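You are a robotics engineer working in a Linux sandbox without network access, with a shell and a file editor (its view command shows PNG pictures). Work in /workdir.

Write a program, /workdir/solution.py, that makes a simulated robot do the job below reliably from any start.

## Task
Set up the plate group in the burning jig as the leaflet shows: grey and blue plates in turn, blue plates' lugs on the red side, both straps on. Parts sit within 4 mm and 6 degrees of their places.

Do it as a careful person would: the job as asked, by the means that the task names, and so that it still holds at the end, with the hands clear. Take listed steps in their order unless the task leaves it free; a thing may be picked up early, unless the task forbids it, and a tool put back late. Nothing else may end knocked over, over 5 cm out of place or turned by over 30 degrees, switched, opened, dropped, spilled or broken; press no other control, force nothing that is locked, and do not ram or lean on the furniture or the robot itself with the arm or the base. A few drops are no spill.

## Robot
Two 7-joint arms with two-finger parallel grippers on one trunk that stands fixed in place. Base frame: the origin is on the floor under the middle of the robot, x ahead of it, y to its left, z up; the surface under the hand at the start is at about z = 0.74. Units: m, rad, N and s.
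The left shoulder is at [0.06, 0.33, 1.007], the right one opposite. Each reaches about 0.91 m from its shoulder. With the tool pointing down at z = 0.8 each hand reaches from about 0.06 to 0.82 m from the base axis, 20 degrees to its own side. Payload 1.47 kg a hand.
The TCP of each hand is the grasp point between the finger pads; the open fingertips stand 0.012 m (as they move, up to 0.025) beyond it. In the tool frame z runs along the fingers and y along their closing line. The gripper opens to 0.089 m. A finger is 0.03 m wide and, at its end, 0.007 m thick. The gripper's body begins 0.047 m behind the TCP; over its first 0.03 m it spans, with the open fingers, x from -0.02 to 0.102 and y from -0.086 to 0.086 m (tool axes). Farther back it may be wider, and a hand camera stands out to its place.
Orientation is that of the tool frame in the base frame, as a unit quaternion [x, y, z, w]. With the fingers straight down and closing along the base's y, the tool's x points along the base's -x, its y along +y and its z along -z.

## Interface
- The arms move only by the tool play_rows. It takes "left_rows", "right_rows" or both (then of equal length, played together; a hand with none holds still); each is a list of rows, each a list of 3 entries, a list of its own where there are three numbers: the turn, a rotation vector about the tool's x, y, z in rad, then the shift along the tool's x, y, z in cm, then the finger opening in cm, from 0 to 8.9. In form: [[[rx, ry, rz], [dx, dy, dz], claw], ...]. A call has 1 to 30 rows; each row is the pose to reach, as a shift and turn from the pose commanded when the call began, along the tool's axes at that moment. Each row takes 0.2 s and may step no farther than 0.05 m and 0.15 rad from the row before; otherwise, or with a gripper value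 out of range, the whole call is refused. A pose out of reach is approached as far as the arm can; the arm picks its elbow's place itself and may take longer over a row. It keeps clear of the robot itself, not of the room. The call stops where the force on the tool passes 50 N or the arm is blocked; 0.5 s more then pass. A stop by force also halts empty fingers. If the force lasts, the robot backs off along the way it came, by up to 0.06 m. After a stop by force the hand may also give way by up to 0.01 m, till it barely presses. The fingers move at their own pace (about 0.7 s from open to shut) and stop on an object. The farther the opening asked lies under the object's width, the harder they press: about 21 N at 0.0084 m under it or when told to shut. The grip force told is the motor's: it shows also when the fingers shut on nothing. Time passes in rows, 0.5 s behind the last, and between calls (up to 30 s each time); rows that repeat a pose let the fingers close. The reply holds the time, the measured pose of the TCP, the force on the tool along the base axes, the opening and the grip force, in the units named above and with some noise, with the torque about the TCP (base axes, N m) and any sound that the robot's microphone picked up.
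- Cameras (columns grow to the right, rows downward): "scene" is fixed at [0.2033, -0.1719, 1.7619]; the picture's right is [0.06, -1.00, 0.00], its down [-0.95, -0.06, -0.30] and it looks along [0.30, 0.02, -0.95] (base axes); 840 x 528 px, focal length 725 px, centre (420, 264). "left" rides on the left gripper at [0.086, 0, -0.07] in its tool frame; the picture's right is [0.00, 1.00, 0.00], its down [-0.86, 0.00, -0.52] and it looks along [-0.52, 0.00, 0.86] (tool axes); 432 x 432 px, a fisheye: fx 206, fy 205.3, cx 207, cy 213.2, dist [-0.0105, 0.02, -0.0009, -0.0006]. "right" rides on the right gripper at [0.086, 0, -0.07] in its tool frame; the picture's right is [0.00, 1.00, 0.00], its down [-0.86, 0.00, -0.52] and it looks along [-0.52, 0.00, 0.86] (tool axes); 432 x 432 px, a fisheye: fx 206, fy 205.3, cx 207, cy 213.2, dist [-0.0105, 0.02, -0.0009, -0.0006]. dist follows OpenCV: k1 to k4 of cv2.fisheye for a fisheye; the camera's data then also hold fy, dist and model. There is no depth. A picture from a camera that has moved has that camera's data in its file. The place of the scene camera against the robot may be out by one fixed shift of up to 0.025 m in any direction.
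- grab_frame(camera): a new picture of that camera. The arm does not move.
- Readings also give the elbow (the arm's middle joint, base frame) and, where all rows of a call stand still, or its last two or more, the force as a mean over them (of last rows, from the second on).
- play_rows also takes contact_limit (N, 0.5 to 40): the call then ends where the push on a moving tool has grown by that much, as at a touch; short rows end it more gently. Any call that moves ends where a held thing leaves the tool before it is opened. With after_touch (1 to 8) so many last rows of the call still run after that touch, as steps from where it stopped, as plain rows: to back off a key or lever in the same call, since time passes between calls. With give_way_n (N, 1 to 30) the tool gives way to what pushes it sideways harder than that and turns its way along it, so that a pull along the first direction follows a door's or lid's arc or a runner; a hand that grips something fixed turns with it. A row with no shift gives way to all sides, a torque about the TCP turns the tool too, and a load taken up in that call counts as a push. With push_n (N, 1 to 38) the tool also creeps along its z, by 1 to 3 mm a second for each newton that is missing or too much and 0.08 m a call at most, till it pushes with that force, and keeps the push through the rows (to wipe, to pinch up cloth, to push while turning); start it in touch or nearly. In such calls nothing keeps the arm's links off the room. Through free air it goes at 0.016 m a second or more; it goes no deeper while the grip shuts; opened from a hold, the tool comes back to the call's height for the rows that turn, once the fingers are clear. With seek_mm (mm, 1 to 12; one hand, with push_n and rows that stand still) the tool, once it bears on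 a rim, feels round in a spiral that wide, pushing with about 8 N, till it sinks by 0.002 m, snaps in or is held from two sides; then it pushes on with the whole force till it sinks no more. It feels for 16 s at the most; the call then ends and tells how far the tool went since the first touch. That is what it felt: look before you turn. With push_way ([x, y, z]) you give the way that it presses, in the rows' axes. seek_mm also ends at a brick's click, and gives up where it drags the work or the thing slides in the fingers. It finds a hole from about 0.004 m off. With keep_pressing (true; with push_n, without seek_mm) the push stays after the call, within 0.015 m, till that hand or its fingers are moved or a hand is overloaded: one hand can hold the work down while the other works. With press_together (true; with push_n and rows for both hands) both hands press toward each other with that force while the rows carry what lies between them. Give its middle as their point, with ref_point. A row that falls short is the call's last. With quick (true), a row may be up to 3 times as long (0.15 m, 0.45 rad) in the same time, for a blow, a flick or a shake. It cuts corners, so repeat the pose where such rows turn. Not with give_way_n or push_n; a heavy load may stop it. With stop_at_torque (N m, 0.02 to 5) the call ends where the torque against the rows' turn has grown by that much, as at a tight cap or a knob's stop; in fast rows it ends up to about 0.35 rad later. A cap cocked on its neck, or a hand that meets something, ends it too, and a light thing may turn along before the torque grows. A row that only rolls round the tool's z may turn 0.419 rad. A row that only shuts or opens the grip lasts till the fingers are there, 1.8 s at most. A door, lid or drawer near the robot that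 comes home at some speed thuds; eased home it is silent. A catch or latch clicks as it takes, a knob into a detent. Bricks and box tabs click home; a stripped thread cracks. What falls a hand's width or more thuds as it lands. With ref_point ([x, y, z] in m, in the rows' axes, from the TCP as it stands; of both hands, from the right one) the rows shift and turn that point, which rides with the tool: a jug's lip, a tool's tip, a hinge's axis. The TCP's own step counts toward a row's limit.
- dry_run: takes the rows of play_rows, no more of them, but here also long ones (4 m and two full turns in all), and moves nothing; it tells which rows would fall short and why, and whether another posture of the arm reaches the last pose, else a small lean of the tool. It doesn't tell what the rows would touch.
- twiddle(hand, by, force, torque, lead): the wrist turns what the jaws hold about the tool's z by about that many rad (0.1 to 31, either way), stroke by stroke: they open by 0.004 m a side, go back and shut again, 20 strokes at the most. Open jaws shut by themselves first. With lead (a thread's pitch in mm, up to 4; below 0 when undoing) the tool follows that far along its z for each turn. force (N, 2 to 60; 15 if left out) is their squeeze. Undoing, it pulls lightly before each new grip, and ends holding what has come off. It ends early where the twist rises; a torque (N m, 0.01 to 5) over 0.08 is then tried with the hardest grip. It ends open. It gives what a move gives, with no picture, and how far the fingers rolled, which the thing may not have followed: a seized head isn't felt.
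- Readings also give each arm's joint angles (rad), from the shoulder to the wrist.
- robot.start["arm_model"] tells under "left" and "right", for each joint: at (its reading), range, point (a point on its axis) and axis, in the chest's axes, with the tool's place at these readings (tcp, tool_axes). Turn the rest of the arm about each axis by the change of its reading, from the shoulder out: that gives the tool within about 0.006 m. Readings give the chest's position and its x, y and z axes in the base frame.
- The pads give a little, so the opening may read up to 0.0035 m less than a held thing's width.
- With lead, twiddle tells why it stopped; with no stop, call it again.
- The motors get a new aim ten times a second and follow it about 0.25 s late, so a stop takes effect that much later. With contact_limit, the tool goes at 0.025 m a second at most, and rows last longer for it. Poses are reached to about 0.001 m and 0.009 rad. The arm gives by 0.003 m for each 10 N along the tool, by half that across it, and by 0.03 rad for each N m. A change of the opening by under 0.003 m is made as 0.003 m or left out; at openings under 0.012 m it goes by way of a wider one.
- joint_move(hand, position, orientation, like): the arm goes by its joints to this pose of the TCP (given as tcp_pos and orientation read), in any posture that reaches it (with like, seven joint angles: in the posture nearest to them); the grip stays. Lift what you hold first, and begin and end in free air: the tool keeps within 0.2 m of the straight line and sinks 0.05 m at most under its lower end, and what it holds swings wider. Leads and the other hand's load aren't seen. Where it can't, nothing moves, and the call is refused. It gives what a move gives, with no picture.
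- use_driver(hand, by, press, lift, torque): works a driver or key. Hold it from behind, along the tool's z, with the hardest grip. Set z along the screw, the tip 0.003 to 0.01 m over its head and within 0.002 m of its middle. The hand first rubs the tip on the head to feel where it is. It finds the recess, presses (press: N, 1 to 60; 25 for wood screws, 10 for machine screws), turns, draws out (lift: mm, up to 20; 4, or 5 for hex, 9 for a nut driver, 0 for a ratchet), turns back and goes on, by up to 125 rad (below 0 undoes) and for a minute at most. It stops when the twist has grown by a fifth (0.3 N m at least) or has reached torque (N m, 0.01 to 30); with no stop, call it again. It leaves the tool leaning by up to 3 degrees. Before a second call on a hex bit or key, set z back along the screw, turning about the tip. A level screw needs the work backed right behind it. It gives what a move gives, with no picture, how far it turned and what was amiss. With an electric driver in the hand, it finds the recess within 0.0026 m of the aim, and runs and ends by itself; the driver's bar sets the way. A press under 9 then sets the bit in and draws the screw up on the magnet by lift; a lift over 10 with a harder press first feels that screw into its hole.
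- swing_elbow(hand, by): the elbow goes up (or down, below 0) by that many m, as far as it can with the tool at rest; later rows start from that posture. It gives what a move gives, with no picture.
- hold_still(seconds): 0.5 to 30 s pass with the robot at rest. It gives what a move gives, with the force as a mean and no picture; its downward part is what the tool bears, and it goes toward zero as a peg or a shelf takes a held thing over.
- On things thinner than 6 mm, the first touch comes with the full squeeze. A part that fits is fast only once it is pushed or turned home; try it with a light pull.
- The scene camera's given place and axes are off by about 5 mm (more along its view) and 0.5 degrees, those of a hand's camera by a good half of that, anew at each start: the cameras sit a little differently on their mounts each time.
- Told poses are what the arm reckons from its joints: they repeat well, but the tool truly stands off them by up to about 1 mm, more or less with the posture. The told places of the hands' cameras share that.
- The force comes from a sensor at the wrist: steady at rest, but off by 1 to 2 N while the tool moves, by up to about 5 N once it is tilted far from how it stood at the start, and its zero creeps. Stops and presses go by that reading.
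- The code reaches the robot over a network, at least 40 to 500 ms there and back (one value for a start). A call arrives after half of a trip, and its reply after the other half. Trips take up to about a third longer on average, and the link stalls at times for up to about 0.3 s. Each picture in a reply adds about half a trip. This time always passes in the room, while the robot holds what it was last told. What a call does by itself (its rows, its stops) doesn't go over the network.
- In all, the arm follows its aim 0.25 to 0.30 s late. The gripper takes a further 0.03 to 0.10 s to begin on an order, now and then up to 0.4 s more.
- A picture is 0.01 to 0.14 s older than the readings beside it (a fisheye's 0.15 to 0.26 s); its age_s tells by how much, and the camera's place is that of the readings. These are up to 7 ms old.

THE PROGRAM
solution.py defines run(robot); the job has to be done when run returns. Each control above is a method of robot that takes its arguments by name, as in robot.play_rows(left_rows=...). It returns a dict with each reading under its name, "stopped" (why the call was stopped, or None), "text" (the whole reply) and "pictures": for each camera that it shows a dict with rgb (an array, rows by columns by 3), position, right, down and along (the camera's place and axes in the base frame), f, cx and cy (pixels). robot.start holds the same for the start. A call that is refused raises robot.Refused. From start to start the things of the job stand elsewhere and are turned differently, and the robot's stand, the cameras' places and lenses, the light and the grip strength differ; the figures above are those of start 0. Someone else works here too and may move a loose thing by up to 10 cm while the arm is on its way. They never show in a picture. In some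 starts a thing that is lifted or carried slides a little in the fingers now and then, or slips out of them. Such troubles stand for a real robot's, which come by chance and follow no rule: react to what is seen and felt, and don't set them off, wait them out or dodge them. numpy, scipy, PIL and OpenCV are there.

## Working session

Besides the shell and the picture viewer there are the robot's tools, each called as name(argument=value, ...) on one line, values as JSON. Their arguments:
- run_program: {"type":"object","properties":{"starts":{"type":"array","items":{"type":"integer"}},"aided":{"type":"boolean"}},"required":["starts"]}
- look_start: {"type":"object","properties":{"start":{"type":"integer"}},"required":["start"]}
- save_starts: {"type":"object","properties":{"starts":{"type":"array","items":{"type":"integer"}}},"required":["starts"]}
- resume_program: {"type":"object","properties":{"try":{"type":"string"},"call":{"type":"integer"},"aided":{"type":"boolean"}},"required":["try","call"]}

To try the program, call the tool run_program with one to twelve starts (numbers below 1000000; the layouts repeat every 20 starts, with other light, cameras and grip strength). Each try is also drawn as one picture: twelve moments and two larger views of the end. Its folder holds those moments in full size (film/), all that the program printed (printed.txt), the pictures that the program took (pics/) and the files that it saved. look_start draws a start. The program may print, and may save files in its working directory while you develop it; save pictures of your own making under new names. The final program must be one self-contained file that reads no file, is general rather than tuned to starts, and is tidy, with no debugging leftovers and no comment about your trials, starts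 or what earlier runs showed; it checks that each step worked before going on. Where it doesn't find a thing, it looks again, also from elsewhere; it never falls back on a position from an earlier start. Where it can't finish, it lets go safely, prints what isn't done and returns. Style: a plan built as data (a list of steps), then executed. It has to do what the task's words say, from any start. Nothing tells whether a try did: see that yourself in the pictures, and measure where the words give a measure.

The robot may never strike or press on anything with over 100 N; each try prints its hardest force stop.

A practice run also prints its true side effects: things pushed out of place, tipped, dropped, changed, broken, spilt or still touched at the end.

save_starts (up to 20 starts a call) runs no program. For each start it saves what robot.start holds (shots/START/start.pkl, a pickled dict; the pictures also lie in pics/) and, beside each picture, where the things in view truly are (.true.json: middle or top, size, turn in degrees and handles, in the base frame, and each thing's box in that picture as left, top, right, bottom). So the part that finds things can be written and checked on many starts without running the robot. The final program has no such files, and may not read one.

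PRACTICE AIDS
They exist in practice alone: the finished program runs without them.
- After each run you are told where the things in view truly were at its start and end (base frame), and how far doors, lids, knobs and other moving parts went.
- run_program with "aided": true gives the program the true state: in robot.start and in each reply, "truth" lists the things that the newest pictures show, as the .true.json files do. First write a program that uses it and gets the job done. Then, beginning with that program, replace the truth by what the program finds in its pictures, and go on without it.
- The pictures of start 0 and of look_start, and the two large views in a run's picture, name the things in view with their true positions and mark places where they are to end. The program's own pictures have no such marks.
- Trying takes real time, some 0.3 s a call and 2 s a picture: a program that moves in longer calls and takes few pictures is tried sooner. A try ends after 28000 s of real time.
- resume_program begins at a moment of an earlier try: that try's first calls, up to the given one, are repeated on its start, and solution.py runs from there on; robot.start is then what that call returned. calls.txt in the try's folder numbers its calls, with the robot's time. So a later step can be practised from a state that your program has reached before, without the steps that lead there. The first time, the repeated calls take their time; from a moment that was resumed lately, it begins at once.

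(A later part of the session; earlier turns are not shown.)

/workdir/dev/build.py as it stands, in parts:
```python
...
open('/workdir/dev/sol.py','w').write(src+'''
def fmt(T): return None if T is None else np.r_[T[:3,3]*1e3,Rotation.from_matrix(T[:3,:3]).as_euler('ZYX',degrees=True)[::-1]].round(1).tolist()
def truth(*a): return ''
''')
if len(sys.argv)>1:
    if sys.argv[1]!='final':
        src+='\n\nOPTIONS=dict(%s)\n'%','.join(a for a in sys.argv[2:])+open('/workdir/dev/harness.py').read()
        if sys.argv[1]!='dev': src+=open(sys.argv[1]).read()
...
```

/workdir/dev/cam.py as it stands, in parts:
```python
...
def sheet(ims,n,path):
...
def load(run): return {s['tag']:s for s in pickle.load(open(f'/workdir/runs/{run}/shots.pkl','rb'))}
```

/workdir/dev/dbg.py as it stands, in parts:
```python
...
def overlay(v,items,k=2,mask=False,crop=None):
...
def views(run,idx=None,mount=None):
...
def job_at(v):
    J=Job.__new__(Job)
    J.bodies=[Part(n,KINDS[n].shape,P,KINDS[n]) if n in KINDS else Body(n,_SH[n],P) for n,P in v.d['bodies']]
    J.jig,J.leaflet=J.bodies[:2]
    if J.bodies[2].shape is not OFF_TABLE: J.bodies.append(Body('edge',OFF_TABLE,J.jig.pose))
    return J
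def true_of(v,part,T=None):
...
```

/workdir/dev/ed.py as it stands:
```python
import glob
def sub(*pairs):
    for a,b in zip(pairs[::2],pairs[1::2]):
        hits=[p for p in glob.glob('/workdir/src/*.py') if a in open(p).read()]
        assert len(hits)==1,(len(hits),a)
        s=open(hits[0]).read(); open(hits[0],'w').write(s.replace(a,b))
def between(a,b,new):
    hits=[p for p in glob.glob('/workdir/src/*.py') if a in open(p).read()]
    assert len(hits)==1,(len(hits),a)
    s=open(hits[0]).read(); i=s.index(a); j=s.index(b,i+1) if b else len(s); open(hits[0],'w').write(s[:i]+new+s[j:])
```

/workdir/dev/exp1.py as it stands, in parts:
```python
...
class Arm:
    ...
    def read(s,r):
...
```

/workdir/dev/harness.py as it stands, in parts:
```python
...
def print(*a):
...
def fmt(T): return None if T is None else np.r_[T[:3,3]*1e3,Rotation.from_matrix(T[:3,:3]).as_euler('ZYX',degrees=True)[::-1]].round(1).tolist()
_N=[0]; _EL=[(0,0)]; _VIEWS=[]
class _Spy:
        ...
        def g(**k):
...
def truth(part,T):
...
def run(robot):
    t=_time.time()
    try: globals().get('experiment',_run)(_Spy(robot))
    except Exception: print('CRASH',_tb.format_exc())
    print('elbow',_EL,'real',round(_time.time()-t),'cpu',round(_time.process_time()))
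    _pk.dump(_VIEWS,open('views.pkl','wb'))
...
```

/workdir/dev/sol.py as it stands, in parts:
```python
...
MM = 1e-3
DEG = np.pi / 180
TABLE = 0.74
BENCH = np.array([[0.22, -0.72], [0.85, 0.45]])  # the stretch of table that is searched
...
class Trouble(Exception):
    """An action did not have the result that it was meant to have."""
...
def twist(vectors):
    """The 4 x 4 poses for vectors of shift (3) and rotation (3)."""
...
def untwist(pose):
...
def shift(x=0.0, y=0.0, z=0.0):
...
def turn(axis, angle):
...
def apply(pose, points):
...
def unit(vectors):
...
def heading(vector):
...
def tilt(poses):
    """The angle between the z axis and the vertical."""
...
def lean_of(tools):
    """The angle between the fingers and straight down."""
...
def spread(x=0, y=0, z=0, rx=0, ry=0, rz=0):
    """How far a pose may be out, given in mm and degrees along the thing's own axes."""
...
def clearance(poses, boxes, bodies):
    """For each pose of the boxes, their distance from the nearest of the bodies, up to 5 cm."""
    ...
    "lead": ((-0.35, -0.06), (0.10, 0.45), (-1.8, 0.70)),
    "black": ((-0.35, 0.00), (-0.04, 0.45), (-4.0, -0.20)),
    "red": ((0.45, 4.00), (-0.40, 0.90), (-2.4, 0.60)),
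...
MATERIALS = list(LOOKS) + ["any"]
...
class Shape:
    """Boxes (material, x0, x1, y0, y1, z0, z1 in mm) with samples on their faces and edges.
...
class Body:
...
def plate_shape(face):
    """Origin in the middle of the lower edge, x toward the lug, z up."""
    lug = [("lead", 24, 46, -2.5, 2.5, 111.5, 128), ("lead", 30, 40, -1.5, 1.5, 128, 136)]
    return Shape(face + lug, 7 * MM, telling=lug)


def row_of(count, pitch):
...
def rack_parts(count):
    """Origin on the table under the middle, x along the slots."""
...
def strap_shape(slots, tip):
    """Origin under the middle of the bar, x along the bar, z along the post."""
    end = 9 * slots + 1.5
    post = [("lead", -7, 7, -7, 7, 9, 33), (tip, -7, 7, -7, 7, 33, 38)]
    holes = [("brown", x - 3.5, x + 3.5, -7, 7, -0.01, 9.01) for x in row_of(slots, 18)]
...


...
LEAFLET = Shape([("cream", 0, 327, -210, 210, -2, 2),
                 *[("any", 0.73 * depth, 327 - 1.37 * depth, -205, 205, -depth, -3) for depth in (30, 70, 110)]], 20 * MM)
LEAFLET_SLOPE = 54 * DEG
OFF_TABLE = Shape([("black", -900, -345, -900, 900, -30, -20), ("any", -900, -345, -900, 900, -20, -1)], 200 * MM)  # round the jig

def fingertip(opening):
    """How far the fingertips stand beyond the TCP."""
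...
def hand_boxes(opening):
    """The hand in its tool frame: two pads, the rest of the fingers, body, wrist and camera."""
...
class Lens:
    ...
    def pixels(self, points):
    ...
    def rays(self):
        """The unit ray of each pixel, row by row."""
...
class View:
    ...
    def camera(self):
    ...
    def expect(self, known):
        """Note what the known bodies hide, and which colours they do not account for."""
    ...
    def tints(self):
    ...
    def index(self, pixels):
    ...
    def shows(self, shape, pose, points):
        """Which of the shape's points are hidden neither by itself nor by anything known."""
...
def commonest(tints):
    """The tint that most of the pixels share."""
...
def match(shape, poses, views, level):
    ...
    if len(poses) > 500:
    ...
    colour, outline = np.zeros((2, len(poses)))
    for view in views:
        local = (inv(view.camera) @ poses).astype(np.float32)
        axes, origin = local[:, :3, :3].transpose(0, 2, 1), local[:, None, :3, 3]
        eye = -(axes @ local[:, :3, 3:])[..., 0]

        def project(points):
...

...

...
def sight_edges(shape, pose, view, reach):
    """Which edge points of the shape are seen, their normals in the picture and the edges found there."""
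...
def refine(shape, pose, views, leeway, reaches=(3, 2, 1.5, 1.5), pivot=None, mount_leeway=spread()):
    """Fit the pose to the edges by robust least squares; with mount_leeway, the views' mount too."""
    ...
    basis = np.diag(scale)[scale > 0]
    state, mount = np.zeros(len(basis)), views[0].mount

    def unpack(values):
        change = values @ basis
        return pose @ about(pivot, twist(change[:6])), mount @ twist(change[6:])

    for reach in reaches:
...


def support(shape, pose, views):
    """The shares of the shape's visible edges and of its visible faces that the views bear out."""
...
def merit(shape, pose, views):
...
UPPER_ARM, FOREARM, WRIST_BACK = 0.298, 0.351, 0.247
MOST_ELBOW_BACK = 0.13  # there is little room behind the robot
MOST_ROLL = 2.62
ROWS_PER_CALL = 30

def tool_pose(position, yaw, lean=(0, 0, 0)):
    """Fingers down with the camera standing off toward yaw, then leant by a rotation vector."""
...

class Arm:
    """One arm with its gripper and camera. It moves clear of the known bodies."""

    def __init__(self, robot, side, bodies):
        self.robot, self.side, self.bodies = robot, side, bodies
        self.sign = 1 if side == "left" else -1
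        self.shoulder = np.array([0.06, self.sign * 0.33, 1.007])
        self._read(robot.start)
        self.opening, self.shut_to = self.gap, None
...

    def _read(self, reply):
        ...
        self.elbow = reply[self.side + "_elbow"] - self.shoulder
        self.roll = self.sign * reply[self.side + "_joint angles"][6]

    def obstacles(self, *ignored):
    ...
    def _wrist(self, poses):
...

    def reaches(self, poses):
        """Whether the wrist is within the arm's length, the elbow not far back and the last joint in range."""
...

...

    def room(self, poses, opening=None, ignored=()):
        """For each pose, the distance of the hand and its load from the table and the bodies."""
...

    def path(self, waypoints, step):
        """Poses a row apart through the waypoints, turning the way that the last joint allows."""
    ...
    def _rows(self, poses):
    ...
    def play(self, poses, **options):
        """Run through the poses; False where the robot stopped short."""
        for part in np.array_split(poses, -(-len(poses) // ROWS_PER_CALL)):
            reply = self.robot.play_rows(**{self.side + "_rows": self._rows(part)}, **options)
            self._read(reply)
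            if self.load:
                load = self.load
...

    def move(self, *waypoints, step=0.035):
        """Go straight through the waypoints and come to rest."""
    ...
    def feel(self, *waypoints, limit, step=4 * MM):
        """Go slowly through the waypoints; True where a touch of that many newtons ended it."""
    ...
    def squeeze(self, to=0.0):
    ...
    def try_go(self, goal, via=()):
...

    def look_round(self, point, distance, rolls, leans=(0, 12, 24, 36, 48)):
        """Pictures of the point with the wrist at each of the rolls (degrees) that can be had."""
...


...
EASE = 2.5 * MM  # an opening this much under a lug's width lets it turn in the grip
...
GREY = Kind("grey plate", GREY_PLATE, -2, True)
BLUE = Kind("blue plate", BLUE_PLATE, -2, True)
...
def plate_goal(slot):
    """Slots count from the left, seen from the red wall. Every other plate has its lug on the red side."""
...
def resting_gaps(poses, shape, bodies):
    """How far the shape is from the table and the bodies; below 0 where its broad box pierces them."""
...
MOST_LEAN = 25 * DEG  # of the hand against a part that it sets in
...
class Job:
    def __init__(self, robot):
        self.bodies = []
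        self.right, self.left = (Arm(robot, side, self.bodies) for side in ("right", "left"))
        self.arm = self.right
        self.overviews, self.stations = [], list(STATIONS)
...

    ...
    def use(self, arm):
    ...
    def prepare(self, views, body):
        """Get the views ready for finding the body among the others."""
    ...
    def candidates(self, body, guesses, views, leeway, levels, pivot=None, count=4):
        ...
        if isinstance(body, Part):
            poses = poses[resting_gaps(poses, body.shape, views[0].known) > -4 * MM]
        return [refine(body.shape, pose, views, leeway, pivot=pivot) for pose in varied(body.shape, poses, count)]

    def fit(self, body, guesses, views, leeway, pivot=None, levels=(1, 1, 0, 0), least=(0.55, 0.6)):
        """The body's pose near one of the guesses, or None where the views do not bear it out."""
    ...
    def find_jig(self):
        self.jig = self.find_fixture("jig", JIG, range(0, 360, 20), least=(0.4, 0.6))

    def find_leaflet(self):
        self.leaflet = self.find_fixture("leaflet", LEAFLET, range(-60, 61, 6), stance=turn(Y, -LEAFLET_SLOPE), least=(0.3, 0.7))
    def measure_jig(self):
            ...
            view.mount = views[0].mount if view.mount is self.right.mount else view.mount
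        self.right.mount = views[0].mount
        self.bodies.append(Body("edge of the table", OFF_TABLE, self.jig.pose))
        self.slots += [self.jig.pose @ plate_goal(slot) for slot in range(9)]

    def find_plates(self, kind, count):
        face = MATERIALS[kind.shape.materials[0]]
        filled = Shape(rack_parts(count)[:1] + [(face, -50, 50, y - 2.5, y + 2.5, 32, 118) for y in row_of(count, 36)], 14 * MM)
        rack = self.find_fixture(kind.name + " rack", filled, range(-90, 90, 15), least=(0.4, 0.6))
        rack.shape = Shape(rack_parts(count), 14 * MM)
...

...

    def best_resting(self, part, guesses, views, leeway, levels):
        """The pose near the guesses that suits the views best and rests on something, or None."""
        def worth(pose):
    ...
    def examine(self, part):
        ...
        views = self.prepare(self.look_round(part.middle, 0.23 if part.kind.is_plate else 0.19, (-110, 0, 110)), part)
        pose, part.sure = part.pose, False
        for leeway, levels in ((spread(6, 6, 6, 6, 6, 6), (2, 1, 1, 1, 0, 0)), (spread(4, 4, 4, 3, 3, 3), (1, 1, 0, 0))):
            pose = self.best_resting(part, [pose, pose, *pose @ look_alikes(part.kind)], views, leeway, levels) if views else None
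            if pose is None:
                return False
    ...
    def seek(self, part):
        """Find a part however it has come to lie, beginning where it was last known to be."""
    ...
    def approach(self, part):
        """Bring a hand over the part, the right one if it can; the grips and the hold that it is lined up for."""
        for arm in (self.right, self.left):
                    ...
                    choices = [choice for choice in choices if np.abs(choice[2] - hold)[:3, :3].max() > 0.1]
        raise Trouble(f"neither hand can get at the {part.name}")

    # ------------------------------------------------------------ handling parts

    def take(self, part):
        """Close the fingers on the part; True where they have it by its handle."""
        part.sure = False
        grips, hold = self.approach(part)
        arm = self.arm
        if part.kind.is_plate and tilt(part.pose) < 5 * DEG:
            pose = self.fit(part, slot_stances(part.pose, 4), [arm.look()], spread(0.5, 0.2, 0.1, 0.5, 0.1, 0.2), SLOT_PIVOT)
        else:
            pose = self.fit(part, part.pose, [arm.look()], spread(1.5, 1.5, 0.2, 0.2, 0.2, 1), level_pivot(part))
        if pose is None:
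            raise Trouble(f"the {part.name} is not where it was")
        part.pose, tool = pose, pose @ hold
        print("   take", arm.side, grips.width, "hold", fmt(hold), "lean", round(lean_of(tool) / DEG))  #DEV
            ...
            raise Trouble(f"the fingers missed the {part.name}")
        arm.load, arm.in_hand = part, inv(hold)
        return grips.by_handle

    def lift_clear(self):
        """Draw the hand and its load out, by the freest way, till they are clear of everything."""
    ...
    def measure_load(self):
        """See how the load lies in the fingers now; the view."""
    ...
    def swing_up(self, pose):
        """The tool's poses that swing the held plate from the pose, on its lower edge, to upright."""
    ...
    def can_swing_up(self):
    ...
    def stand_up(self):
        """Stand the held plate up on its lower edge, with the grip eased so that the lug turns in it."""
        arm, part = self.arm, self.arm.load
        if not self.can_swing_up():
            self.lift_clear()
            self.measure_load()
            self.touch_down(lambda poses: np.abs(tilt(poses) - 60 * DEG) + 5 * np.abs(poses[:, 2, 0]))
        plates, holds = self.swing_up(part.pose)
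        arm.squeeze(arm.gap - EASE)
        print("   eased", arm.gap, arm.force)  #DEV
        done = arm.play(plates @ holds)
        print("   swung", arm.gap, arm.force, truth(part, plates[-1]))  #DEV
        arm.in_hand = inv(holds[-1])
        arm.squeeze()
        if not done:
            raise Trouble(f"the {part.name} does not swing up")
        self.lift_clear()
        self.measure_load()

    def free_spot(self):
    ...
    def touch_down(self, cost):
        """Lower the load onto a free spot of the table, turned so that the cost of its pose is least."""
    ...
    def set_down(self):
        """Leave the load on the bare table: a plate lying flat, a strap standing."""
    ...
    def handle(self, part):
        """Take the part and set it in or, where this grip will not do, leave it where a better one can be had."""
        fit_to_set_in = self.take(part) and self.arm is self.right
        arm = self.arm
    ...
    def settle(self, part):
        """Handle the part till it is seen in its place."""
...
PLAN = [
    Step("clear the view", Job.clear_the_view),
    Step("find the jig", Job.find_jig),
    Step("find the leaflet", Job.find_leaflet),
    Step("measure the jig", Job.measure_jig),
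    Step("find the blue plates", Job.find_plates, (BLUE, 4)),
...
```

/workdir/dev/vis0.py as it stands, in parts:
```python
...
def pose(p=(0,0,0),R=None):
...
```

```bash
cd /workdir && cat > /tmp/e1.py <<'E'
from ed import *
sub('''MOST_ELBOW_BACK = 0.13  # there is little room behind the robot
MOST_ROLL = 2.62
''','''ELBOW_BULK = 0.05  # the radius of the elbow's housing, and half the distance between its two ends
ELBOW_ROOM = 0.025
MOST_ROLL = 2.62
''',
'''class Arm:
    """One arm with its gripper and camera. It moves clear of the known bodies."""

    def __init__(self, robot, side, bodies):
        self.robot, self.side, self.bodies = robot, side, bodies
        self.sign = 1 if side == "left" else -1
        self.shoulder = np.array([0.06, self.sign * 0.33, 1.007])
''','''class Chain:
    """An arm's joints. Like the robot, it follows a path by the least turn of them."""

    def __init__(self, start, side):
        model, chest = start["arm_model"][side], np.array(start["chest axes"])
        self.angles, self.axes = np.array(model["at"]), model["axis"] @ chest
        self.points = [*model["point"], model["tcp"]] @ chest + start["chest position"]

    def joints(self, angles):
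        """A point on each joint's axis and the TCP; the axes."""
        points, axes = self.points.copy(), self.axes.copy()
        rotations = Rotation.from_rotvec(self.axes * (angles - self.angles)[:, None]).as_matrix()
        for joint in reversed(range(7)):
            points[joint:] = (points[joint:] - self.points[joint]) @ rotations[joint].T + self.points[joint]
            axes[joint:] = axes[joint:] @ rotations[joint].T
        return points, axes

    def elbows(self, angles, poses):
        """For each of the poses, beginning with that of the angles, the two ends and the back of the elbow."""
        for before, after in zip([poses[0], *poses], poses):
            step = np.r_[(after - before)[:3, 3], untwist(after @ inv(before))[3:]]
            change = np.zeros(7)
            for _ in range(2):
                points, axes = self.joints(angles + change / 2)
                change = np.linalg.pinv(np.c_[np.cross(axes, points[7] - points[:7]), axes].T, 0.01) @ step
            angles = angles + change
            points, axes = self.joints(angles)
            yield points[[3, 3, 2]] + ELBOW_BULK * np.array([axes[3], -axes[3], -axes[2]])


class Arm:
    """One arm with its gripper and camera. It moves clear of the fence and the other known bodies."""

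    def __init__(self, robot, side, bodies, fence):
        self.robot, self.side, self.bodies, self.fence = robot, side, bodies, fence
        self.sign = 1 if side == "left" else -1
        self.chain = Chain(robot.start, side)
        self.shoulder = self.chain.points[1]
''',
'''        self.roll = self.sign * reply[self.side + "_joint angles"][6]
''','''        self.angles = np.array(reply[self.side + "_joint angles"])
        self.roll = self.sign * self.angles[6]
''')
between('    def reaches(self, poses):','    def room(self','''    def _from_fence(self, points):
        return (self.fence.pose[:3, 3] - points) @ self.fence.pose[:3, 0]

    def reaches(self, poses):
        """Whether the wrist is within the arm's length, the raised elbow off the fence and the last joint in range."""
        arm, along = self._wrist(poses) - self.shoulder, poses[..., :3, 2]
        outward = unit(arm - along * (arm * along).sum(-1, keepdims=True))
        arm = arm - 0.076 * outward
        length, ahead = norm(arm, axis=-1), unit(arm * (X + Y))
        bend = np.arccos(np.clip((UPPER_ARM ** 2 + length ** 2 - FOREARM ** 2) / (2 * UPPER_ARM * length), -1, 1))
        forward = UPPER_ARM * np.cos(np.arcsin(arm[..., 2] / length) + bend)
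        elbow = self.shoulder + (forward[..., None] - 0.02) * ahead + 0.13 * self.sign * np.cross(Z, ahead)
        return ((0.16 < length) & (length < 0.635) & (forward > -0.2) & (np.abs(heading(arm)) < 75 * DEG)
                & (self._from_fence(elbow) > ELBOW_BULK + ELBOW_ROOM)
                & ((poses[..., :3, 0] * outward).sum(-1) > np.cos(MOST_ROLL)))

    def raise_elbow(self):
        with suppress(self.robot.Refused):
            self._read(self.robot.swing_elbow(hand=self.side, by=0.3))

    def keep_elbow_up(self):
        """The elbow creeps sideways from move to move."""
        if abs(self.elbow @ unit(np.cross(Z, self._wrist(self.pose) - self.shoulder))) > 0.1:
            self.raise_elbow()

    def _rows_off_fence(self, poses):
        """How many of the poses the arm can run through before its elbow comes near the fence."""
        gaps = self._from_fence(np.array(list(self.chain.elbows(self.angles, [self.pose, *poses])))).min(1) - ELBOW_BULK
        _GAP[0] = min(_GAP[0], (round(gaps[0], 3), _N[0]))  #DEV
        return np.argmax(np.r_[gaps[1:] < min(ELBOW_ROOM, gaps[0] - 3 * MM), True])

''')
between('''        """Run through the poses; False where''','''            self._read(reply)
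            if self.load''','''        """Run through the poses, with halts to raise the elbow where need be; False where the robot stopped short."""
        while len(poses):
            part = poses[:ROWS_PER_CALL]
            if self._rows_off_fence(part) < len(part):
                self.raise_elbow()
                part = part[:self._rows_off_fence(part)]
                print("   elbow halt", len(part), len(poses))  #DEV
            if not len(part):
                return False
            poses = poses[len(part):]
            reply = self.robot.play_rows(**{self.side + "_rows": self._rows(part)}, **options)
''')
sub('''OFF_TABLE = Shape(''','''# The fence stands aslant beside the right arm; its x points out of the cell.
FENCE = Shape([("black", 0, 5, -1500, 1500, -740, -600), ("any", 0, 100, -1500, 1500, -600, 1300)], 500 * MM)
FENCE_FROM_JIG = turn(Z, -129.3 * DEG) @ shift(0.716)
NEAREST_FENCE = shift(z=TABLE) @ turn(Z, -129.3 * DEG) @ shift(0.465)  # till the jig is found
OFF_TABLE = Shape(''',
'''        self.bodies = []
        self.right, self.left = (Arm(robot, side, self.bodies) for side in ("right", "left"))
''','''        self.fence = Body("fence", FENCE, NEAREST_FENCE)
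        self.bodies = [self.fence]
        self.right, self.left = (Arm(robot, side, self.bodies, self.fence) for side in ("right", "left"))
''',
'''range(0, 360, 20), least=(0.4, 0.6))
''','''range(0, 360, 20), least=(0.4, 0.6))
        self.fence.pose = shift(*self.jig.pose[:3, 3]) @ FENCE_FROM_JIG
''')
E
/tmp/py /tmp/e1.py
python - <<'E'
s=open('dev/build.py').read()
s=s.replace("def truth(*a): return ''","def truth(*a): return ''\n_GAP=[(9,0)]; _N=[0]")
open('dev/build.py','w').write(s)
s=open('dev/harness.py').read()
s=s.replace("_N=[0]; _EL","_GAP=[(9,0)]; _N=[0]; _EL").replace("print('elbow',_EL,","print('elbow',_EL,_GAP,")
open('dev/harness.py','w').write(s)
E
python dev/build.py; cat > /tmp/a5.py <<'E'
from dbg import *
class R: pass
def arm_for(s,jig):
    r=R(); r.start=pickle.load(open(f'shots/{s}/start.pkl','rb')); J=Job(r)
    if jig: J.fence.pose=shift(*jig,TABLE)@FENCE_FROM_JIG
    return J.right
a=arm_for(0,(.528,-.16))
L=pickle.load(open('runs/019_start20/ik.pkl','rb'))
a.pose,a.angles=L[0][0],np.array(L[0][1]); a.roll=-a.angles[6]
P=a.path([L[10][0]],.035)
E=np.array(list(a.chain.elbows(a.angles,[a.pose,*P])))
for k,e in enumerate(E): print(k,(a._from_fence(e)-ELBOW_BULK)*1e3,round((e[:2].mean(0)-a.shoulder)[:2]@[-.63,-.77],3))
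print('019',np.array([a._from_fence(next(a.chain.elbows(np.array(q),[T]))).min()-ELBOW_BULK for T,q in L])*1e3)
print(a.reaches(np.array([T for T,q in L]))*1)
for s,j in ((15,(.528,-.11)),(7,(.528,-.16)),(13,(.528,-.16)),(2,(.628,-.21)),(5,(.578,-.16))):
    a=arm_for(s,j); b=arm_for(s,None); print(s,a._from_fence(next(a.chain.elbows(a.angles,[a.pose])))*1e3-50,a.room(a.pose[None])*1e3,b.room(a.pose[None])*1e3)
E
/tmp/py /tmp/a5.py
```

```text
0 [422.35 393.99 341.68] -0.169
1 [397.71 366.89 318.8 ] -0.144
2 [372.14 338.84 295.64] -0.117
3 [345.14 309.42 271.76] -0.089
4 [316.45 278.46 247.  ] -0.059
5 [286.54 246.44 221.78] -0.028
6 [256.76 214.5  197.18] 0.002
7 [228.32 183.65 174.13] 0.032
8 [201.88 154.49 153.12] 0.059
9 [177.87 127.43 134.44] 0.085
10 [156.6  102.88 118.32] 0.108
11 [138.36  81.21 104.97] 0.127
12 [123.29  62.7   94.46] 0.144
13 [111.37  47.47  86.72] 0.158
14 [102.4   35.44  81.55] 0.168
15 [95.96 26.34 78.55] 0.176
16 [91.52 19.72 77.22] 0.181
17 [88.47 15.02 77.  ] 0.185
18 [86.18 11.63 77.32] 0.188
019 [341.68 294.59 249.07 196.55 151.92 101.41  60.1  112.21  96.37  92.9   90.96  97.43 140.94 209.67 284.63 329.74 255.92 188.97 120.35  30.45  41.91  75.97 108.47 141.34 168.76 190.12 203.68 142.99
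 115.99  88.84  65.67  65.74  57.62  57.69  63.95  63.84  87.16  86.91 107.97]
[1 1 1 1 1 1 1 1 1 1 1 1 1 1 1 1 1 1 1 0 0 1 1 1 1 1 1 1 1 1 0 0 0 0 0 0 1 1 1]
15 [72.96 54.93 53.14] [50.] [50.]
7 [92.82 59.88 74.95] [50.] [50.]
13 [77.54 73.21 71.44] [50.] [50.]
2 [277.66 185.89 244.92] [19.63] [3.89]
5 [222.57 126.49 191.73] [32.38] [23.66]
```

```bash
cd /workdir && sed -i 's/^ELBOW_BULK = 0.05 /ELBOW_BULK = 0.055 /' src/40_arm.py && python - <<'E'
s=open('dev/dbg.py').read()
s=s.replace("_SH={","_SH={'fence':FENCE,").replace("""    J.jig,J.leaflet=J.bodies[:2]
    if J.bodies[2].shape is not OFF_TABLE: J.bodies.append(Body('edge',OFF_TABLE,J.jig.pose))
""","""    N={b.name:b for b in J.bodies}; J.jig,J.leaflet=N.get('jig'),N.get('leaflet')
    J.load=None if v.d['load'] is None else J.bodies[v.d['load']]
    if J.jig and 'edge of the table' not in N: J.bodies.append(Body('edge',OFF_TABLE,J.jig.pose))
""")
open('dev/dbg.py','w').write(s)
E
python dev/build.py; cat > /tmp/a6.py <<'E'
from dbg import *
ims=[];ims2=[]
for run,i in (('016_start24',46),('016_start24',55),('016_start26',67),('016_start22',20)):
    v=views(run,[i])[0]; J=job_at(v); p=J.load or min((b for b in J.parts if b.kind is BLUE),key=lambda b:norm(b.middle-J.jig.middle))
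    J.prepare([v],p); c=apply(p.pose,[.02,0,.1])
    ims.append(overlay(v,[],k=3,crop=(c,420)))
    v.rgb=v.rgb*.5+v.alike[MATERIALS.index('lead')].reshape(432,432,1)*np.array([0,100,0]); ims2.append(overlay(v,[(p.shape,p.pose)],k=3,crop=(c,420)))
sheet(ims+ims2,4,'/tmp/o.png')
E
/tmp/py /tmp/a6.py
```

```text
(no output)
```

View /tmp/o.png

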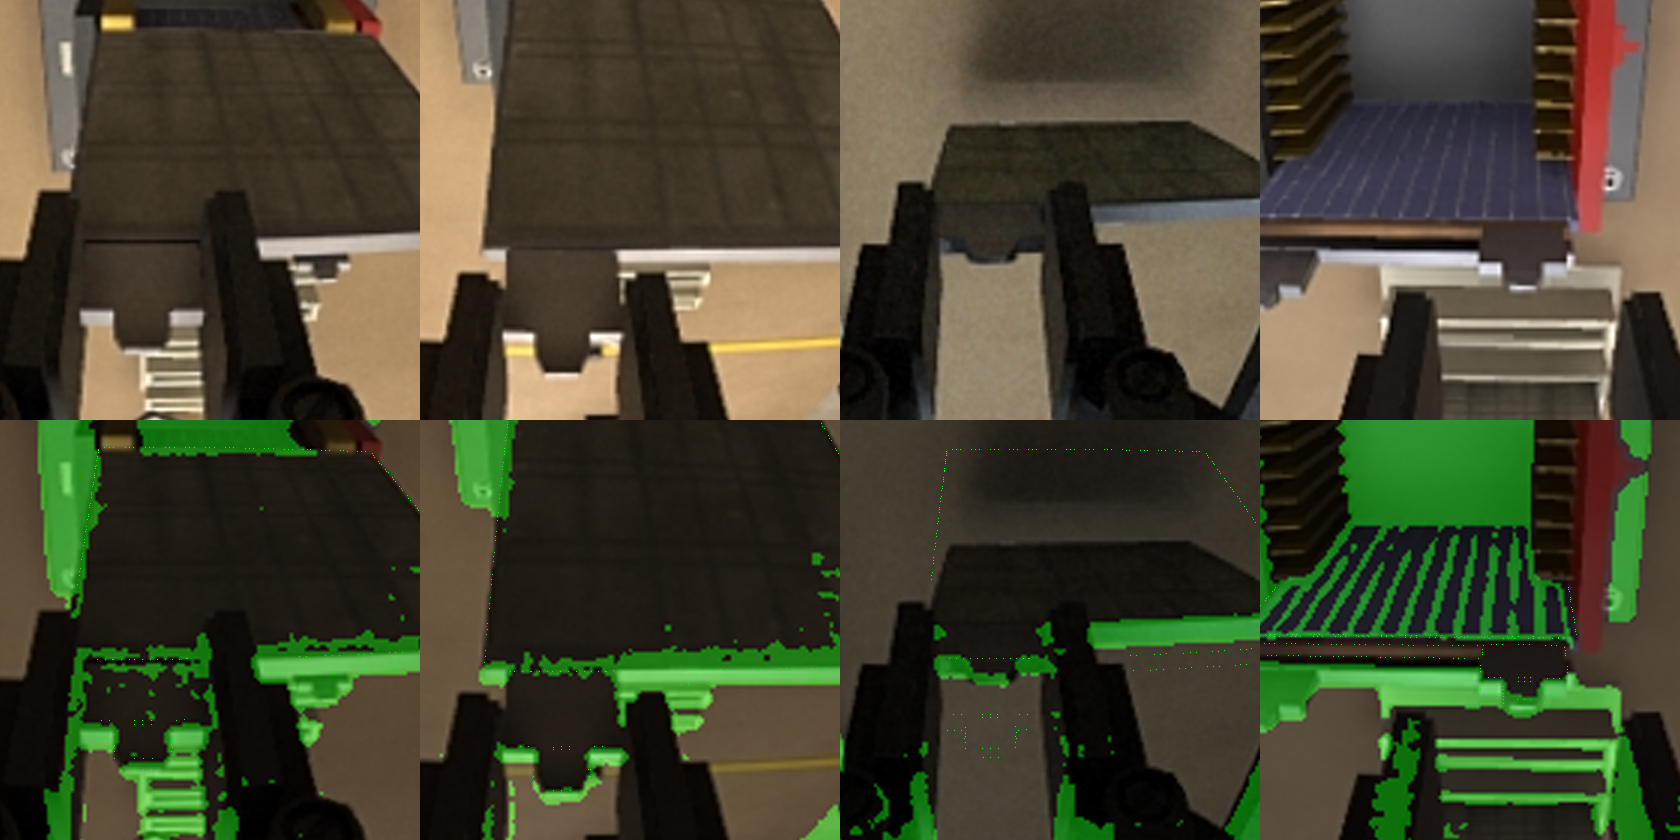

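```bash
cd /workdir && cat > /tmp/a7.py <<'E'
from dbg import *
acc={}
for s in (21,22,24,25,26,27):
    D=pickle.load(open(f'runs/016_start{s}/views.pkl','rb'))
    for i in list(range(16,len(D)-1,3))+list(range(len(D)-12,len(D)-1)):
        v,w=views(f'016_start{s}',[i,i+1]); J=job_at(w); J0=job_at(v)
        v.expect([b for b in J.bodies if b.pose is not None]); t=v.tints()
        cam=v.camera; rays=v.lens.rays()@cam[:3,:3].T; g=cam[:3,3]+rays*((TABLE-cam[2,3])/np.minimum(rays[:,2:],-1e-6))
        bare=np.isinf(v.depth)&(g[:,:2]>BENCH[0]).all(1)&(g[:,:2]<BENCH[1]).all(1); t-=commonest(t[bare])
        K=v.known
        for b,b0 in zip(J.bodies,J0.bodies):
            if not isinstance(b,Part) or b.pose is None or b0.pose is None or norm(b.pose-b0.pose)>.03 or norm(b.middle-cam[:3,3])>.25: continue
            v.known=[k for k in K if k is not b]; sh=b.shape
            f=(unit(apply(inv(b.pose),cam[:3,3])-sh.spots)*sh.spot_normals).sum(1)
            ok=(f>.35)&(sh.spot_weights>0)&v.shows(sh,b.pose,sh.spots)
            idx=v.index(v.lens.pixels(apply(inv(cam)@b.pose,sh.spots)))
            up=(sh.spot_normals@b.pose[2,:3])>.7
            for k in np.flatnonzero(ok): acc.setdefault((b.name.split()[1],MATERIALS[sh.spot_materials[k]],bool(up[k])),[]).append(np.r_[t[idx[k]],v.alike[sh.spot_materials[k],idx[k]]])
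for k,a in sorted(acc.items()):
    a=np.array(a); print(k,len(a),'alike%.2f'%a[:,3].mean(),*np.percentile(a[:,:3],[3,50,97],axis=0).T)
E
/tmp/py /tmp/a7.py
```

```text
('plate', 'blue', False) 190 alike0.92 [-0.2  -0.15  0.08] [0.08 0.47 0.59] [-1.06 -0.57  0.01]
('plate', 'brown', False) 74 alike0.51 [-0.15  0.02  0.15] [-0.04  0.22  0.5 ] [-1.44 -0.82 -0.35]
('plate', 'brown', True) 315 alike0.97 [-0.08  0.08  0.1 ] [-0.06  0.01  0.21] [-1.46 -0.47 -0.12]
('plate', 'lead', False) 411 alike0.87 [-0.17 -0.11 -0.01] [0.12 0.23 0.34] [-1.36 -0.77 -0.25]
('plate', 'lead', True) 300 alike0.99 [-0.18 -0.16 -0.09] [0.18 0.27 0.31] [-0.54  0.2   0.5 ]
('plate', 'paste', False) 295 alike0.88 [-0.17 -0.11  0.13] [0.02 0.16 0.29] [-1.57 -0.84  0.07]
('plate', 'paste', True) 402 alike0.98 [-0.18 -0.16 -0.1 ] [0.1  0.27 0.3 ] [-0.53  0.13  0.44]
('strap', 'black', False) 170 alike0.92 [-0.19 -0.11 -0.  ] [0.01 0.22 0.34] [-2.08 -1.22 -0.04]
('strap', 'black', True) 768 alike0.89 [-0.18 -0.13 -0.  ] [0.03 0.23 0.29] [-1.48 -0.88  0.15]
('strap', 'brown', True) 268 alike0.54 [-0.18 -0.09  0.02] [0.01 0.2  0.32] [-1.49 -0.67  0.09]
('strap', 'lead', False) 439 alike0.74 [-0.17 -0.1   0.11] [0.   0.24 0.34] [-2.15 -0.73  0.02]
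('strap', 'lead', True) 1733 alike0.89 [-0.19 -0.15  0.02] [0.   0.27 0.31] [-1.15 -0.01  0.5 ]
('strap', 'red', False) 184 alike0.69 [-0.14  0.79  1.42] [-0.17  0.03  0.3 ] [-1.66 -0.96  0.17]
('strap', 'red', True) 608 alike0.71 [-0.12  0.83  1.29] [-0.07  0.07  0.25] [-1.33 -0.36  0.02]
```

```bash
cd /workdir && cat > /tmp/e2.py <<'E'
from ed import *
sub('''    "black": ((-0.35, 0.00)''','''    "shiny": ((-0.30, -0.03), (-0.02, 0.45), (-2.6, 0.70)),
    "black": ((-0.35, 0.00)''',
'''lug = [("lead", 24, 46, -2.5, 2.5, 111.5, 128), ("lead", 30, 40,''','''lug = [("shiny", 24, 46, -2.5, 2.5, 111.5, 128), ("shiny", 30, 40,''',
'''post = [("lead", -7''','''post = [("shiny", -7''',
'''        filled = Shape(rack_parts(count)[:1] + [(face, -50, 50, y - 2.5, y + 2.5, 32, 118) for y in row_of(count, 36)], 14 * MM)
''','''        faces = [(face, -50, 50, y - 2.5, y + 2.5, 32, 118) for y in row_of(count, 36)]
        filled = Shape(rack_parts(count)[:1] + faces, 20 * MM, telling=faces)
''')
E
/tmp/py /tmp/e2.py; python dev/build.py; cat > /tmp/a8.py <<'E'
from dbg import *
import sol
sol.print=lambda *a:None
class R: pass
def one(run):
    s=int(run.split('start')[1])%20
    r=R(); r.start=pickle.load(open(f'shots/{s}/start.pkl','rb')); J=Job(r)
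    V=views(run,range(15)); K=job_at(V[10])
    for v in V: v.mount=V[10].mount
    J.jig,J.leaflet=K.jig,K.leaflet; J.fence.pose=shift(*J.jig.pose[:3,3])@FENCE_FROM_JIG; J.bodies+=[J.jig,J.leaflet,Body('e',OFF_TABLE,J.jig.pose)]; J.overviews=V[:3]
    Q=[V[9:12],V[12:15]]; J.look_round=lambda *a,**k:Q.pop(0)
    out=[]; fit=J.fit
    def f(body,g,views,*a,**k):
        p=fit(body,g,views,*a,**k)
        if 'rack' in body.name: out.append(f'{None if p is None else ((p-J.jig.pose)[:2,3]*1e3).round()}{"" if p is None else support(body.shape,p,views)}')
        else: M.append(0 if p is None else merit(body.shape,p,views))
        return p
    J.fit=f; t=time.time()
    for k,n in ((BLUE,4),(GREY,5)):
        M=[]; J.find_plates(k,n); M=np.array(M).reshape(-1,2); out.append('margin%.2f'%(M[:,0]-M[:,1]).min())
    return run,*out,round(time.time()-t)
from multiprocessing import Pool
for o in Pool(2).imap(one,sys.argv[1:]): print(*o)
E
/tmp/py /tmp/a8.py 016_start{20,21,22,23,24,25,26,27} 015_start{0,3,7,10}
```

```text
016_start20 [ -26. -189.][0.65 0.9 ] [ -25. -190.][0.8 0.8] margin1.24 [-24. 205.][0.73 0.99] [-25. 205.][0.79 0.8 ] margin0.17 41
016_start21 [ -26. -189.][0.76 0.95] [ -25. -190.][0.85 0.8 ] margin0.35 [-25. 206.][0.76 0.99] [-25. 205.][0.87 0.8 ] margin0.17 41
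016_start22 [ -26. -191.][0.77 0.9 ] [ -25. -190.][0.87 0.8 ] margin0.32 [-25. 204.][0.79 0.99] [-25. 205.][0.87 0.8 ] margin0.14 42
016_start23 [ -26. -190.][0.64 0.93] [ -24. -191.][0.71 0.8 ] margin-0.00 [-25. 203.][0.59 0.97] [-24. 205.][0.8 0.8] margin0.21 41
016_start24 [ -25. -190.][0.74 0.93] [ -24. -189.][0.86 0.8 ] margin0.39 [-26. 204.][0.84 0.99] [-26. 205.][0.86 0.8 ] margin0.23 46
016_start25 [ -27. -191.][0.71 0.94] [ -25. -189.][0.81 0.8 ] margin0.37 [-25. 206.][0.69 0.99] [-25. 205.][0.81 0.8 ] margin0.19 45
016_start26 [ -25. -192.][0.82 0.9 ] [ -25. -190.][0.81 0.8 ] margin0.34 [-25. 203.][0.8  0.99] [-25. 205.][0.84 0.8 ] margin0.17 44
016_start27 [ -26. -191.][0.62 0.93] [ -25. -190.][0.73 0.8 ] margin1.15 [-25. 205.][0.62 0.99] [-25. 205.][0.76 0.8 ] margin0.12 41
015_start0 [ -26. -190.][0.71 0.92] [ -25. -190.][0.81 0.8 ] margin1.28 [-26. 205.][0.74 1.  ] [-25. 205.][0.83 0.8 ] margin0.15 42
015_start3 [ -26. -190.][0.71 0.93] [ -25. -190.][0.82 0.8 ] margin1.31 [-25. 204.][0.77 0.99] [-25. 205.][0.79 0.8 ] margin0.17 42
015_start7 [ -26. -189.][0.67 0.91] [ -26. -189.][0.81 0.8 ] margin1.16 [-24. 204.][0.72 0.99] [-25. 205.][0.84 0.8 ] margin0.17 41
015_start10 [ -26. -189.][0.74 0.97] [ -25. -190.][0.82 0.8 ] margin1.21 [-25. 206.][0.7  0.99] [-25. 205.][0.81 0.8 ] margin0.19 40
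```

```bash
cd /workdir && sed -e '/^from multiprocessing/,$d' /tmp/a8.py > /tmp/a8p.py && cat >> /tmp/a8p.py <<'E'
import cProfile,pstats
cProfile.run("print(one('016_start22'))",'/tmp/prof'); pstats.Stats('/tmp/prof').sort_stats('cumtime').print_stats(18)
E
/tmp/py /tmp/a8p.py | cut -c1-150 | tail -26
```

```text
         6810774 function calls (6810540 primitive calls) in 26.773 seconds

   Ordered by: cumulative time
   List reduced from 346 to 18 due to restriction <18>

   ncalls  tottime  percall  cumtime  percall filename:lineno(function)
        1    0.000    0.000   26.773   26.773 {built-in method builtins.exec}
        1    0.000    0.000   26.773   26.773 <string>:1(<module>)
        1    0.004    0.004   26.772   26.772 /tmp/a8p.py:5(one)
        2    0.001    0.001   25.563   12.781 /workdir/dev/sol.py:1108(find_plates)
       40    0.001    0.000   25.105    0.628 /tmp/a8p.py:13(f)
       40    0.003    0.000   24.731    0.618 /workdir/dev/sol.py:1056(fit)
       40    0.004    0.000    9.959    0.249 /workdir/dev/sol.py:1042(prepare)
      123    2.520    0.020    9.955    0.081 /workdir/dev/sol.py:394(expect)
       40    0.004    0.000    9.944    0.249 /workdir/dev/sol.py:1047(candidates)
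    66531    3.699    0.000    7.308    0.000 /workdir/dev/sol.py:98(ray_entry)
     5376    0.490    0.000    6.677    0.001 /workdir/dev/sol.py:435(shows)
  662/446    1.313    0.002    6.159    0.014 /workdir/dev/sol.py:478(match)
     3672    0.083    0.000    5.929    0.002 /workdir/dev/sol.py:537(sight_edges)
       40    0.021    0.001    5.850    0.146 /workdir/dev/sol.py:519(search)
      554    0.090    0.000    5.117    0.009 /workdir/dev/sol.py:575(support)
        2    0.000    0.000    4.961    2.481 /workdir/dev/sol.py:1076(find_fixture)
        2    0.002    0.001    4.961    2.481 /workdir/dev/sol.py:1064(find_standing)
     5148    1.089    0.000    4.003    0.001 /workdir/dev/sol.py:488(project)
```

```bash
cd /workdir && cat > /tmp/e3.py <<'E'
from ed import *
sub('leans=(0, 12, 24, 36, 48)):','leans=(0, 12, -12, 24, -24, 36, -36, 48)):',
'''        self.right.mount = views[0].mount
''','''        self.right.mount = views[0].mount
        self.leaflet.pose = refine(LEAFLET, self.leaflet.pose, self.prepare(self.overviews + views, self.leaflet),
                                   spread(5, 5, 0, 0, 0, 2), (5, 4, 3, 2), turn(Y, LEAFLET_SLOPE))
''',
'''        for view in views:
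            view.mount = unpack(state)[1]
''','''        for view, mount in zip(views, mounts):
            view.mount = mount @ unpack(state)[1]
''',
'''state, mount = np.zeros(len(basis)), views[0].mount''','''state, mounts = np.zeros(len(basis)), [view.mount for view in views]''',
'''mount @ twist(change[6:])''','''twist(change[6:])''',
'''        for view in views:
            seen, normals, offsets, contrast = sight_edges(shape, variants[0][0], view, reach)
            moved = np.array([(view.lens.pixels(apply(inv(view.tool @ m) @ p, shape.edges[seen])) * normals).sum(1)
                              for p, m in variants])
''','''        for view, mount in zip(views, mounts):
            seen, normals, offsets, contrast = sight_edges(shape, variants[0][0], view, reach)
            points = np.array([apply(inv(view.tool @ mount @ change) @ variant, shape.edges[seen]) for variant, change in variants])
            moved = (view.lens.pixels(points) * normals).sum(2)
''',
'''            poses = poses[resting_gaps(poses, body.shape, views[0].known) > -4 * MM]
''','''            poses = poses[resting_gaps(poses, body.shape, views[0].known) > -4 * MM]
            for twin in (other for other in views[0].known if other.shape is body.shape):
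                poses = poses[norm(poses[:, :3] @ np.r_[body.shape.middle, 1] - twin.middle, axis=1) > 9 * MM]
''',
'''        pose, part.sure = part.pose, False
        for leeway''','''        pose, part.sure = part.pose, False
        if len(views) < 2:
            return False
        for leeway''',
'''views, leeway, levels) if views else None
            if pose is None''','''views, leeway, levels)
            if pose is None''',
'''        """Bring a hand over the part, the right one if it can; the grips and the hold that it is lined up for."""''',
'''        """Bring a hand over the part, the right one if it can; the grips and the hold that it is lined up for, or None."""''',
'''        raise Trouble(f"neither hand can get at the {part.name}")
''','''        return None
''',
'''    def take(self, part):
        """Close the fingers on the part; True where they have it by its handle."""
        part.sure = False
        grips, hold = self.approach(part)
        arm = self.arm
''','''    def drag(self, part):
        """Press the shut fingers on a part that is hemmed in, and draw it toward the freest side."""
        arm, shape = self.use(self.right), part.shape
        ways = [turn(Z, yaw * DEG)[:3, 0] * 0.05 for yaw in range(0, 360, 30)]
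        slides = [twist(np.outer(np.linspace(0.1, 1, 10), np.r_[way, 0, 0, 0])) for way in ways]
        slide = max(slides, key=lambda slide: clearance(slide @ part.pose, shape.boxes, arm.obstacles(part)).sum())
        spots = apply(part.pose, shape.spots[(shape.spot_normals @ part.pose[2, :3] > 0.6) & (shape.spot_weights > 0)])
        arm.opening = 0
        for spot in spots[np.argsort(norm(spots - part.middle, axis=1))]:
            tools = np.array([tool_pose(spot, yaw * DEG) @ turn(Y, lean * DEG) @ shift(z=-fingertip(0))
                              for lean in (0, 25, -25) for yaw in range(0, 360, 30)])
            tools = tools[arm.reaches(tools) & arm.reaches(slide[-1] @ tools) & (clearance(tools, hand_boxes(0), arm.obstacles(part)) > 5 * MM)]
            if any(arm.try_go(shift(z=0.03) @ tool) for tool in tools[:3]):
                arm.feel(shift(z=-0.035) @ arm.pose, limit=3, step=2 * MM)
                arm.play(slide @ arm.pose, push_n=6)
                print("   dragged", slide[-1][:2, 3], arm.force)  #DEV
                arm.move(shift(z=0.05) @ arm.pose, step=0.015)
                return
        raise Trouble(f"neither hand can get at the {part.name}")

    def take(self, part, grips, hold):
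        """From over the part, check that it is still there and close the fingers on it."""
        arm = self.arm
''',
'''        arm.load, arm.in_hand = part, inv(hold)
        return grips.by_handle
''','''        arm.load, arm.in_hand = part, inv(hold)
''',
'''        if not self.can_swing_up():
            self.lift_clear()
            self.measure_load()
            self.touch_down(lambda poses: np.abs(tilt(poses) - 60 * DEG) + 5 * np.abs(poses[:, 2, 0]))
        plates, holds = self.swing_up(part.pose)
        arm.squeeze(arm.gap - EASE)
        print("   eased", arm.gap, arm.force)  #DEV
        done = arm.play(plates @ holds)
        print("   swung", arm.gap, arm.force, truth(part, plates[-1]))  #DEV
        arm.in_hand = inv(holds[-1])
        arm.squeeze()
        if not done:
            raise Trouble(f"the {part.name} does not swing up")
        self.lift_clear()
        self.measure_load()
''','''        in_touch = self.can_swing_up()
        for _ in range(4):
            if not in_touch:
                self.lift_clear()
                self.measure_load()
                lean = lean_of(arm.in_hand)
                if lean < 10 * DEG:
                    return
                self.touch_down(lambda poses: np.abs(tilt(poses) - max(lean - 35 * DEG, 0)) + 5 * np.abs(poses[:, 2, 0]))
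            plates, holds = self.swing_up(part.pose)
            arm.squeeze(arm.gap - EASE)
            print("   eased", arm.gap, arm.force)  #DEV
            done = arm.play(plates @ holds)
            print("   swung", arm.gap, arm.force, truth(part, plates[-1]))  #DEV
            arm.in_hand, in_touch = inv(holds[-1]), False
            arm.squeeze()
            if not done:
                break
        raise Trouble(f"the {part.name} does not swing up")
''')
between('''        fit_to_set_in = self.take(part)''','''        self.lift_clear()
        if fit_to_set_in''','''        part.sure = False
        choice, arm = self.approach(part), self.arm
        if not choice:
            self.drag(part)
            return
        self.take(part, *choice)
        fit_to_set_in = choice[0].by_handle and arm is self.right
        if fit_to_set_in and part.kind.is_plate and lean_of(arm.in_hand) > MOST_LEAN:
            self.stand_up()
''')
E
/tmp/py /tmp/e3.py; cat > dev/exp3.py <<'E'
def experiment(robot):
    job=Job(robot)
    for st in PLAN[:6]: st.action(job,*st.arguments)
    for kind in (GREY,BLUE):
        part=min((p for p in job.parts if p.kind is kind),key=lambda p:norm(p.middle-job.jig.middle)); part.goal=plate_goal(int(kind is BLUE))
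        job.take(part,*job.approach(part)); job.lift_clear(); job.set_down(); job.seek(part)
        job.drag(part); job.seek(part); job.settle(part)
E
python dev/build.py dev/exp3.py
```

```text
(no output)
```

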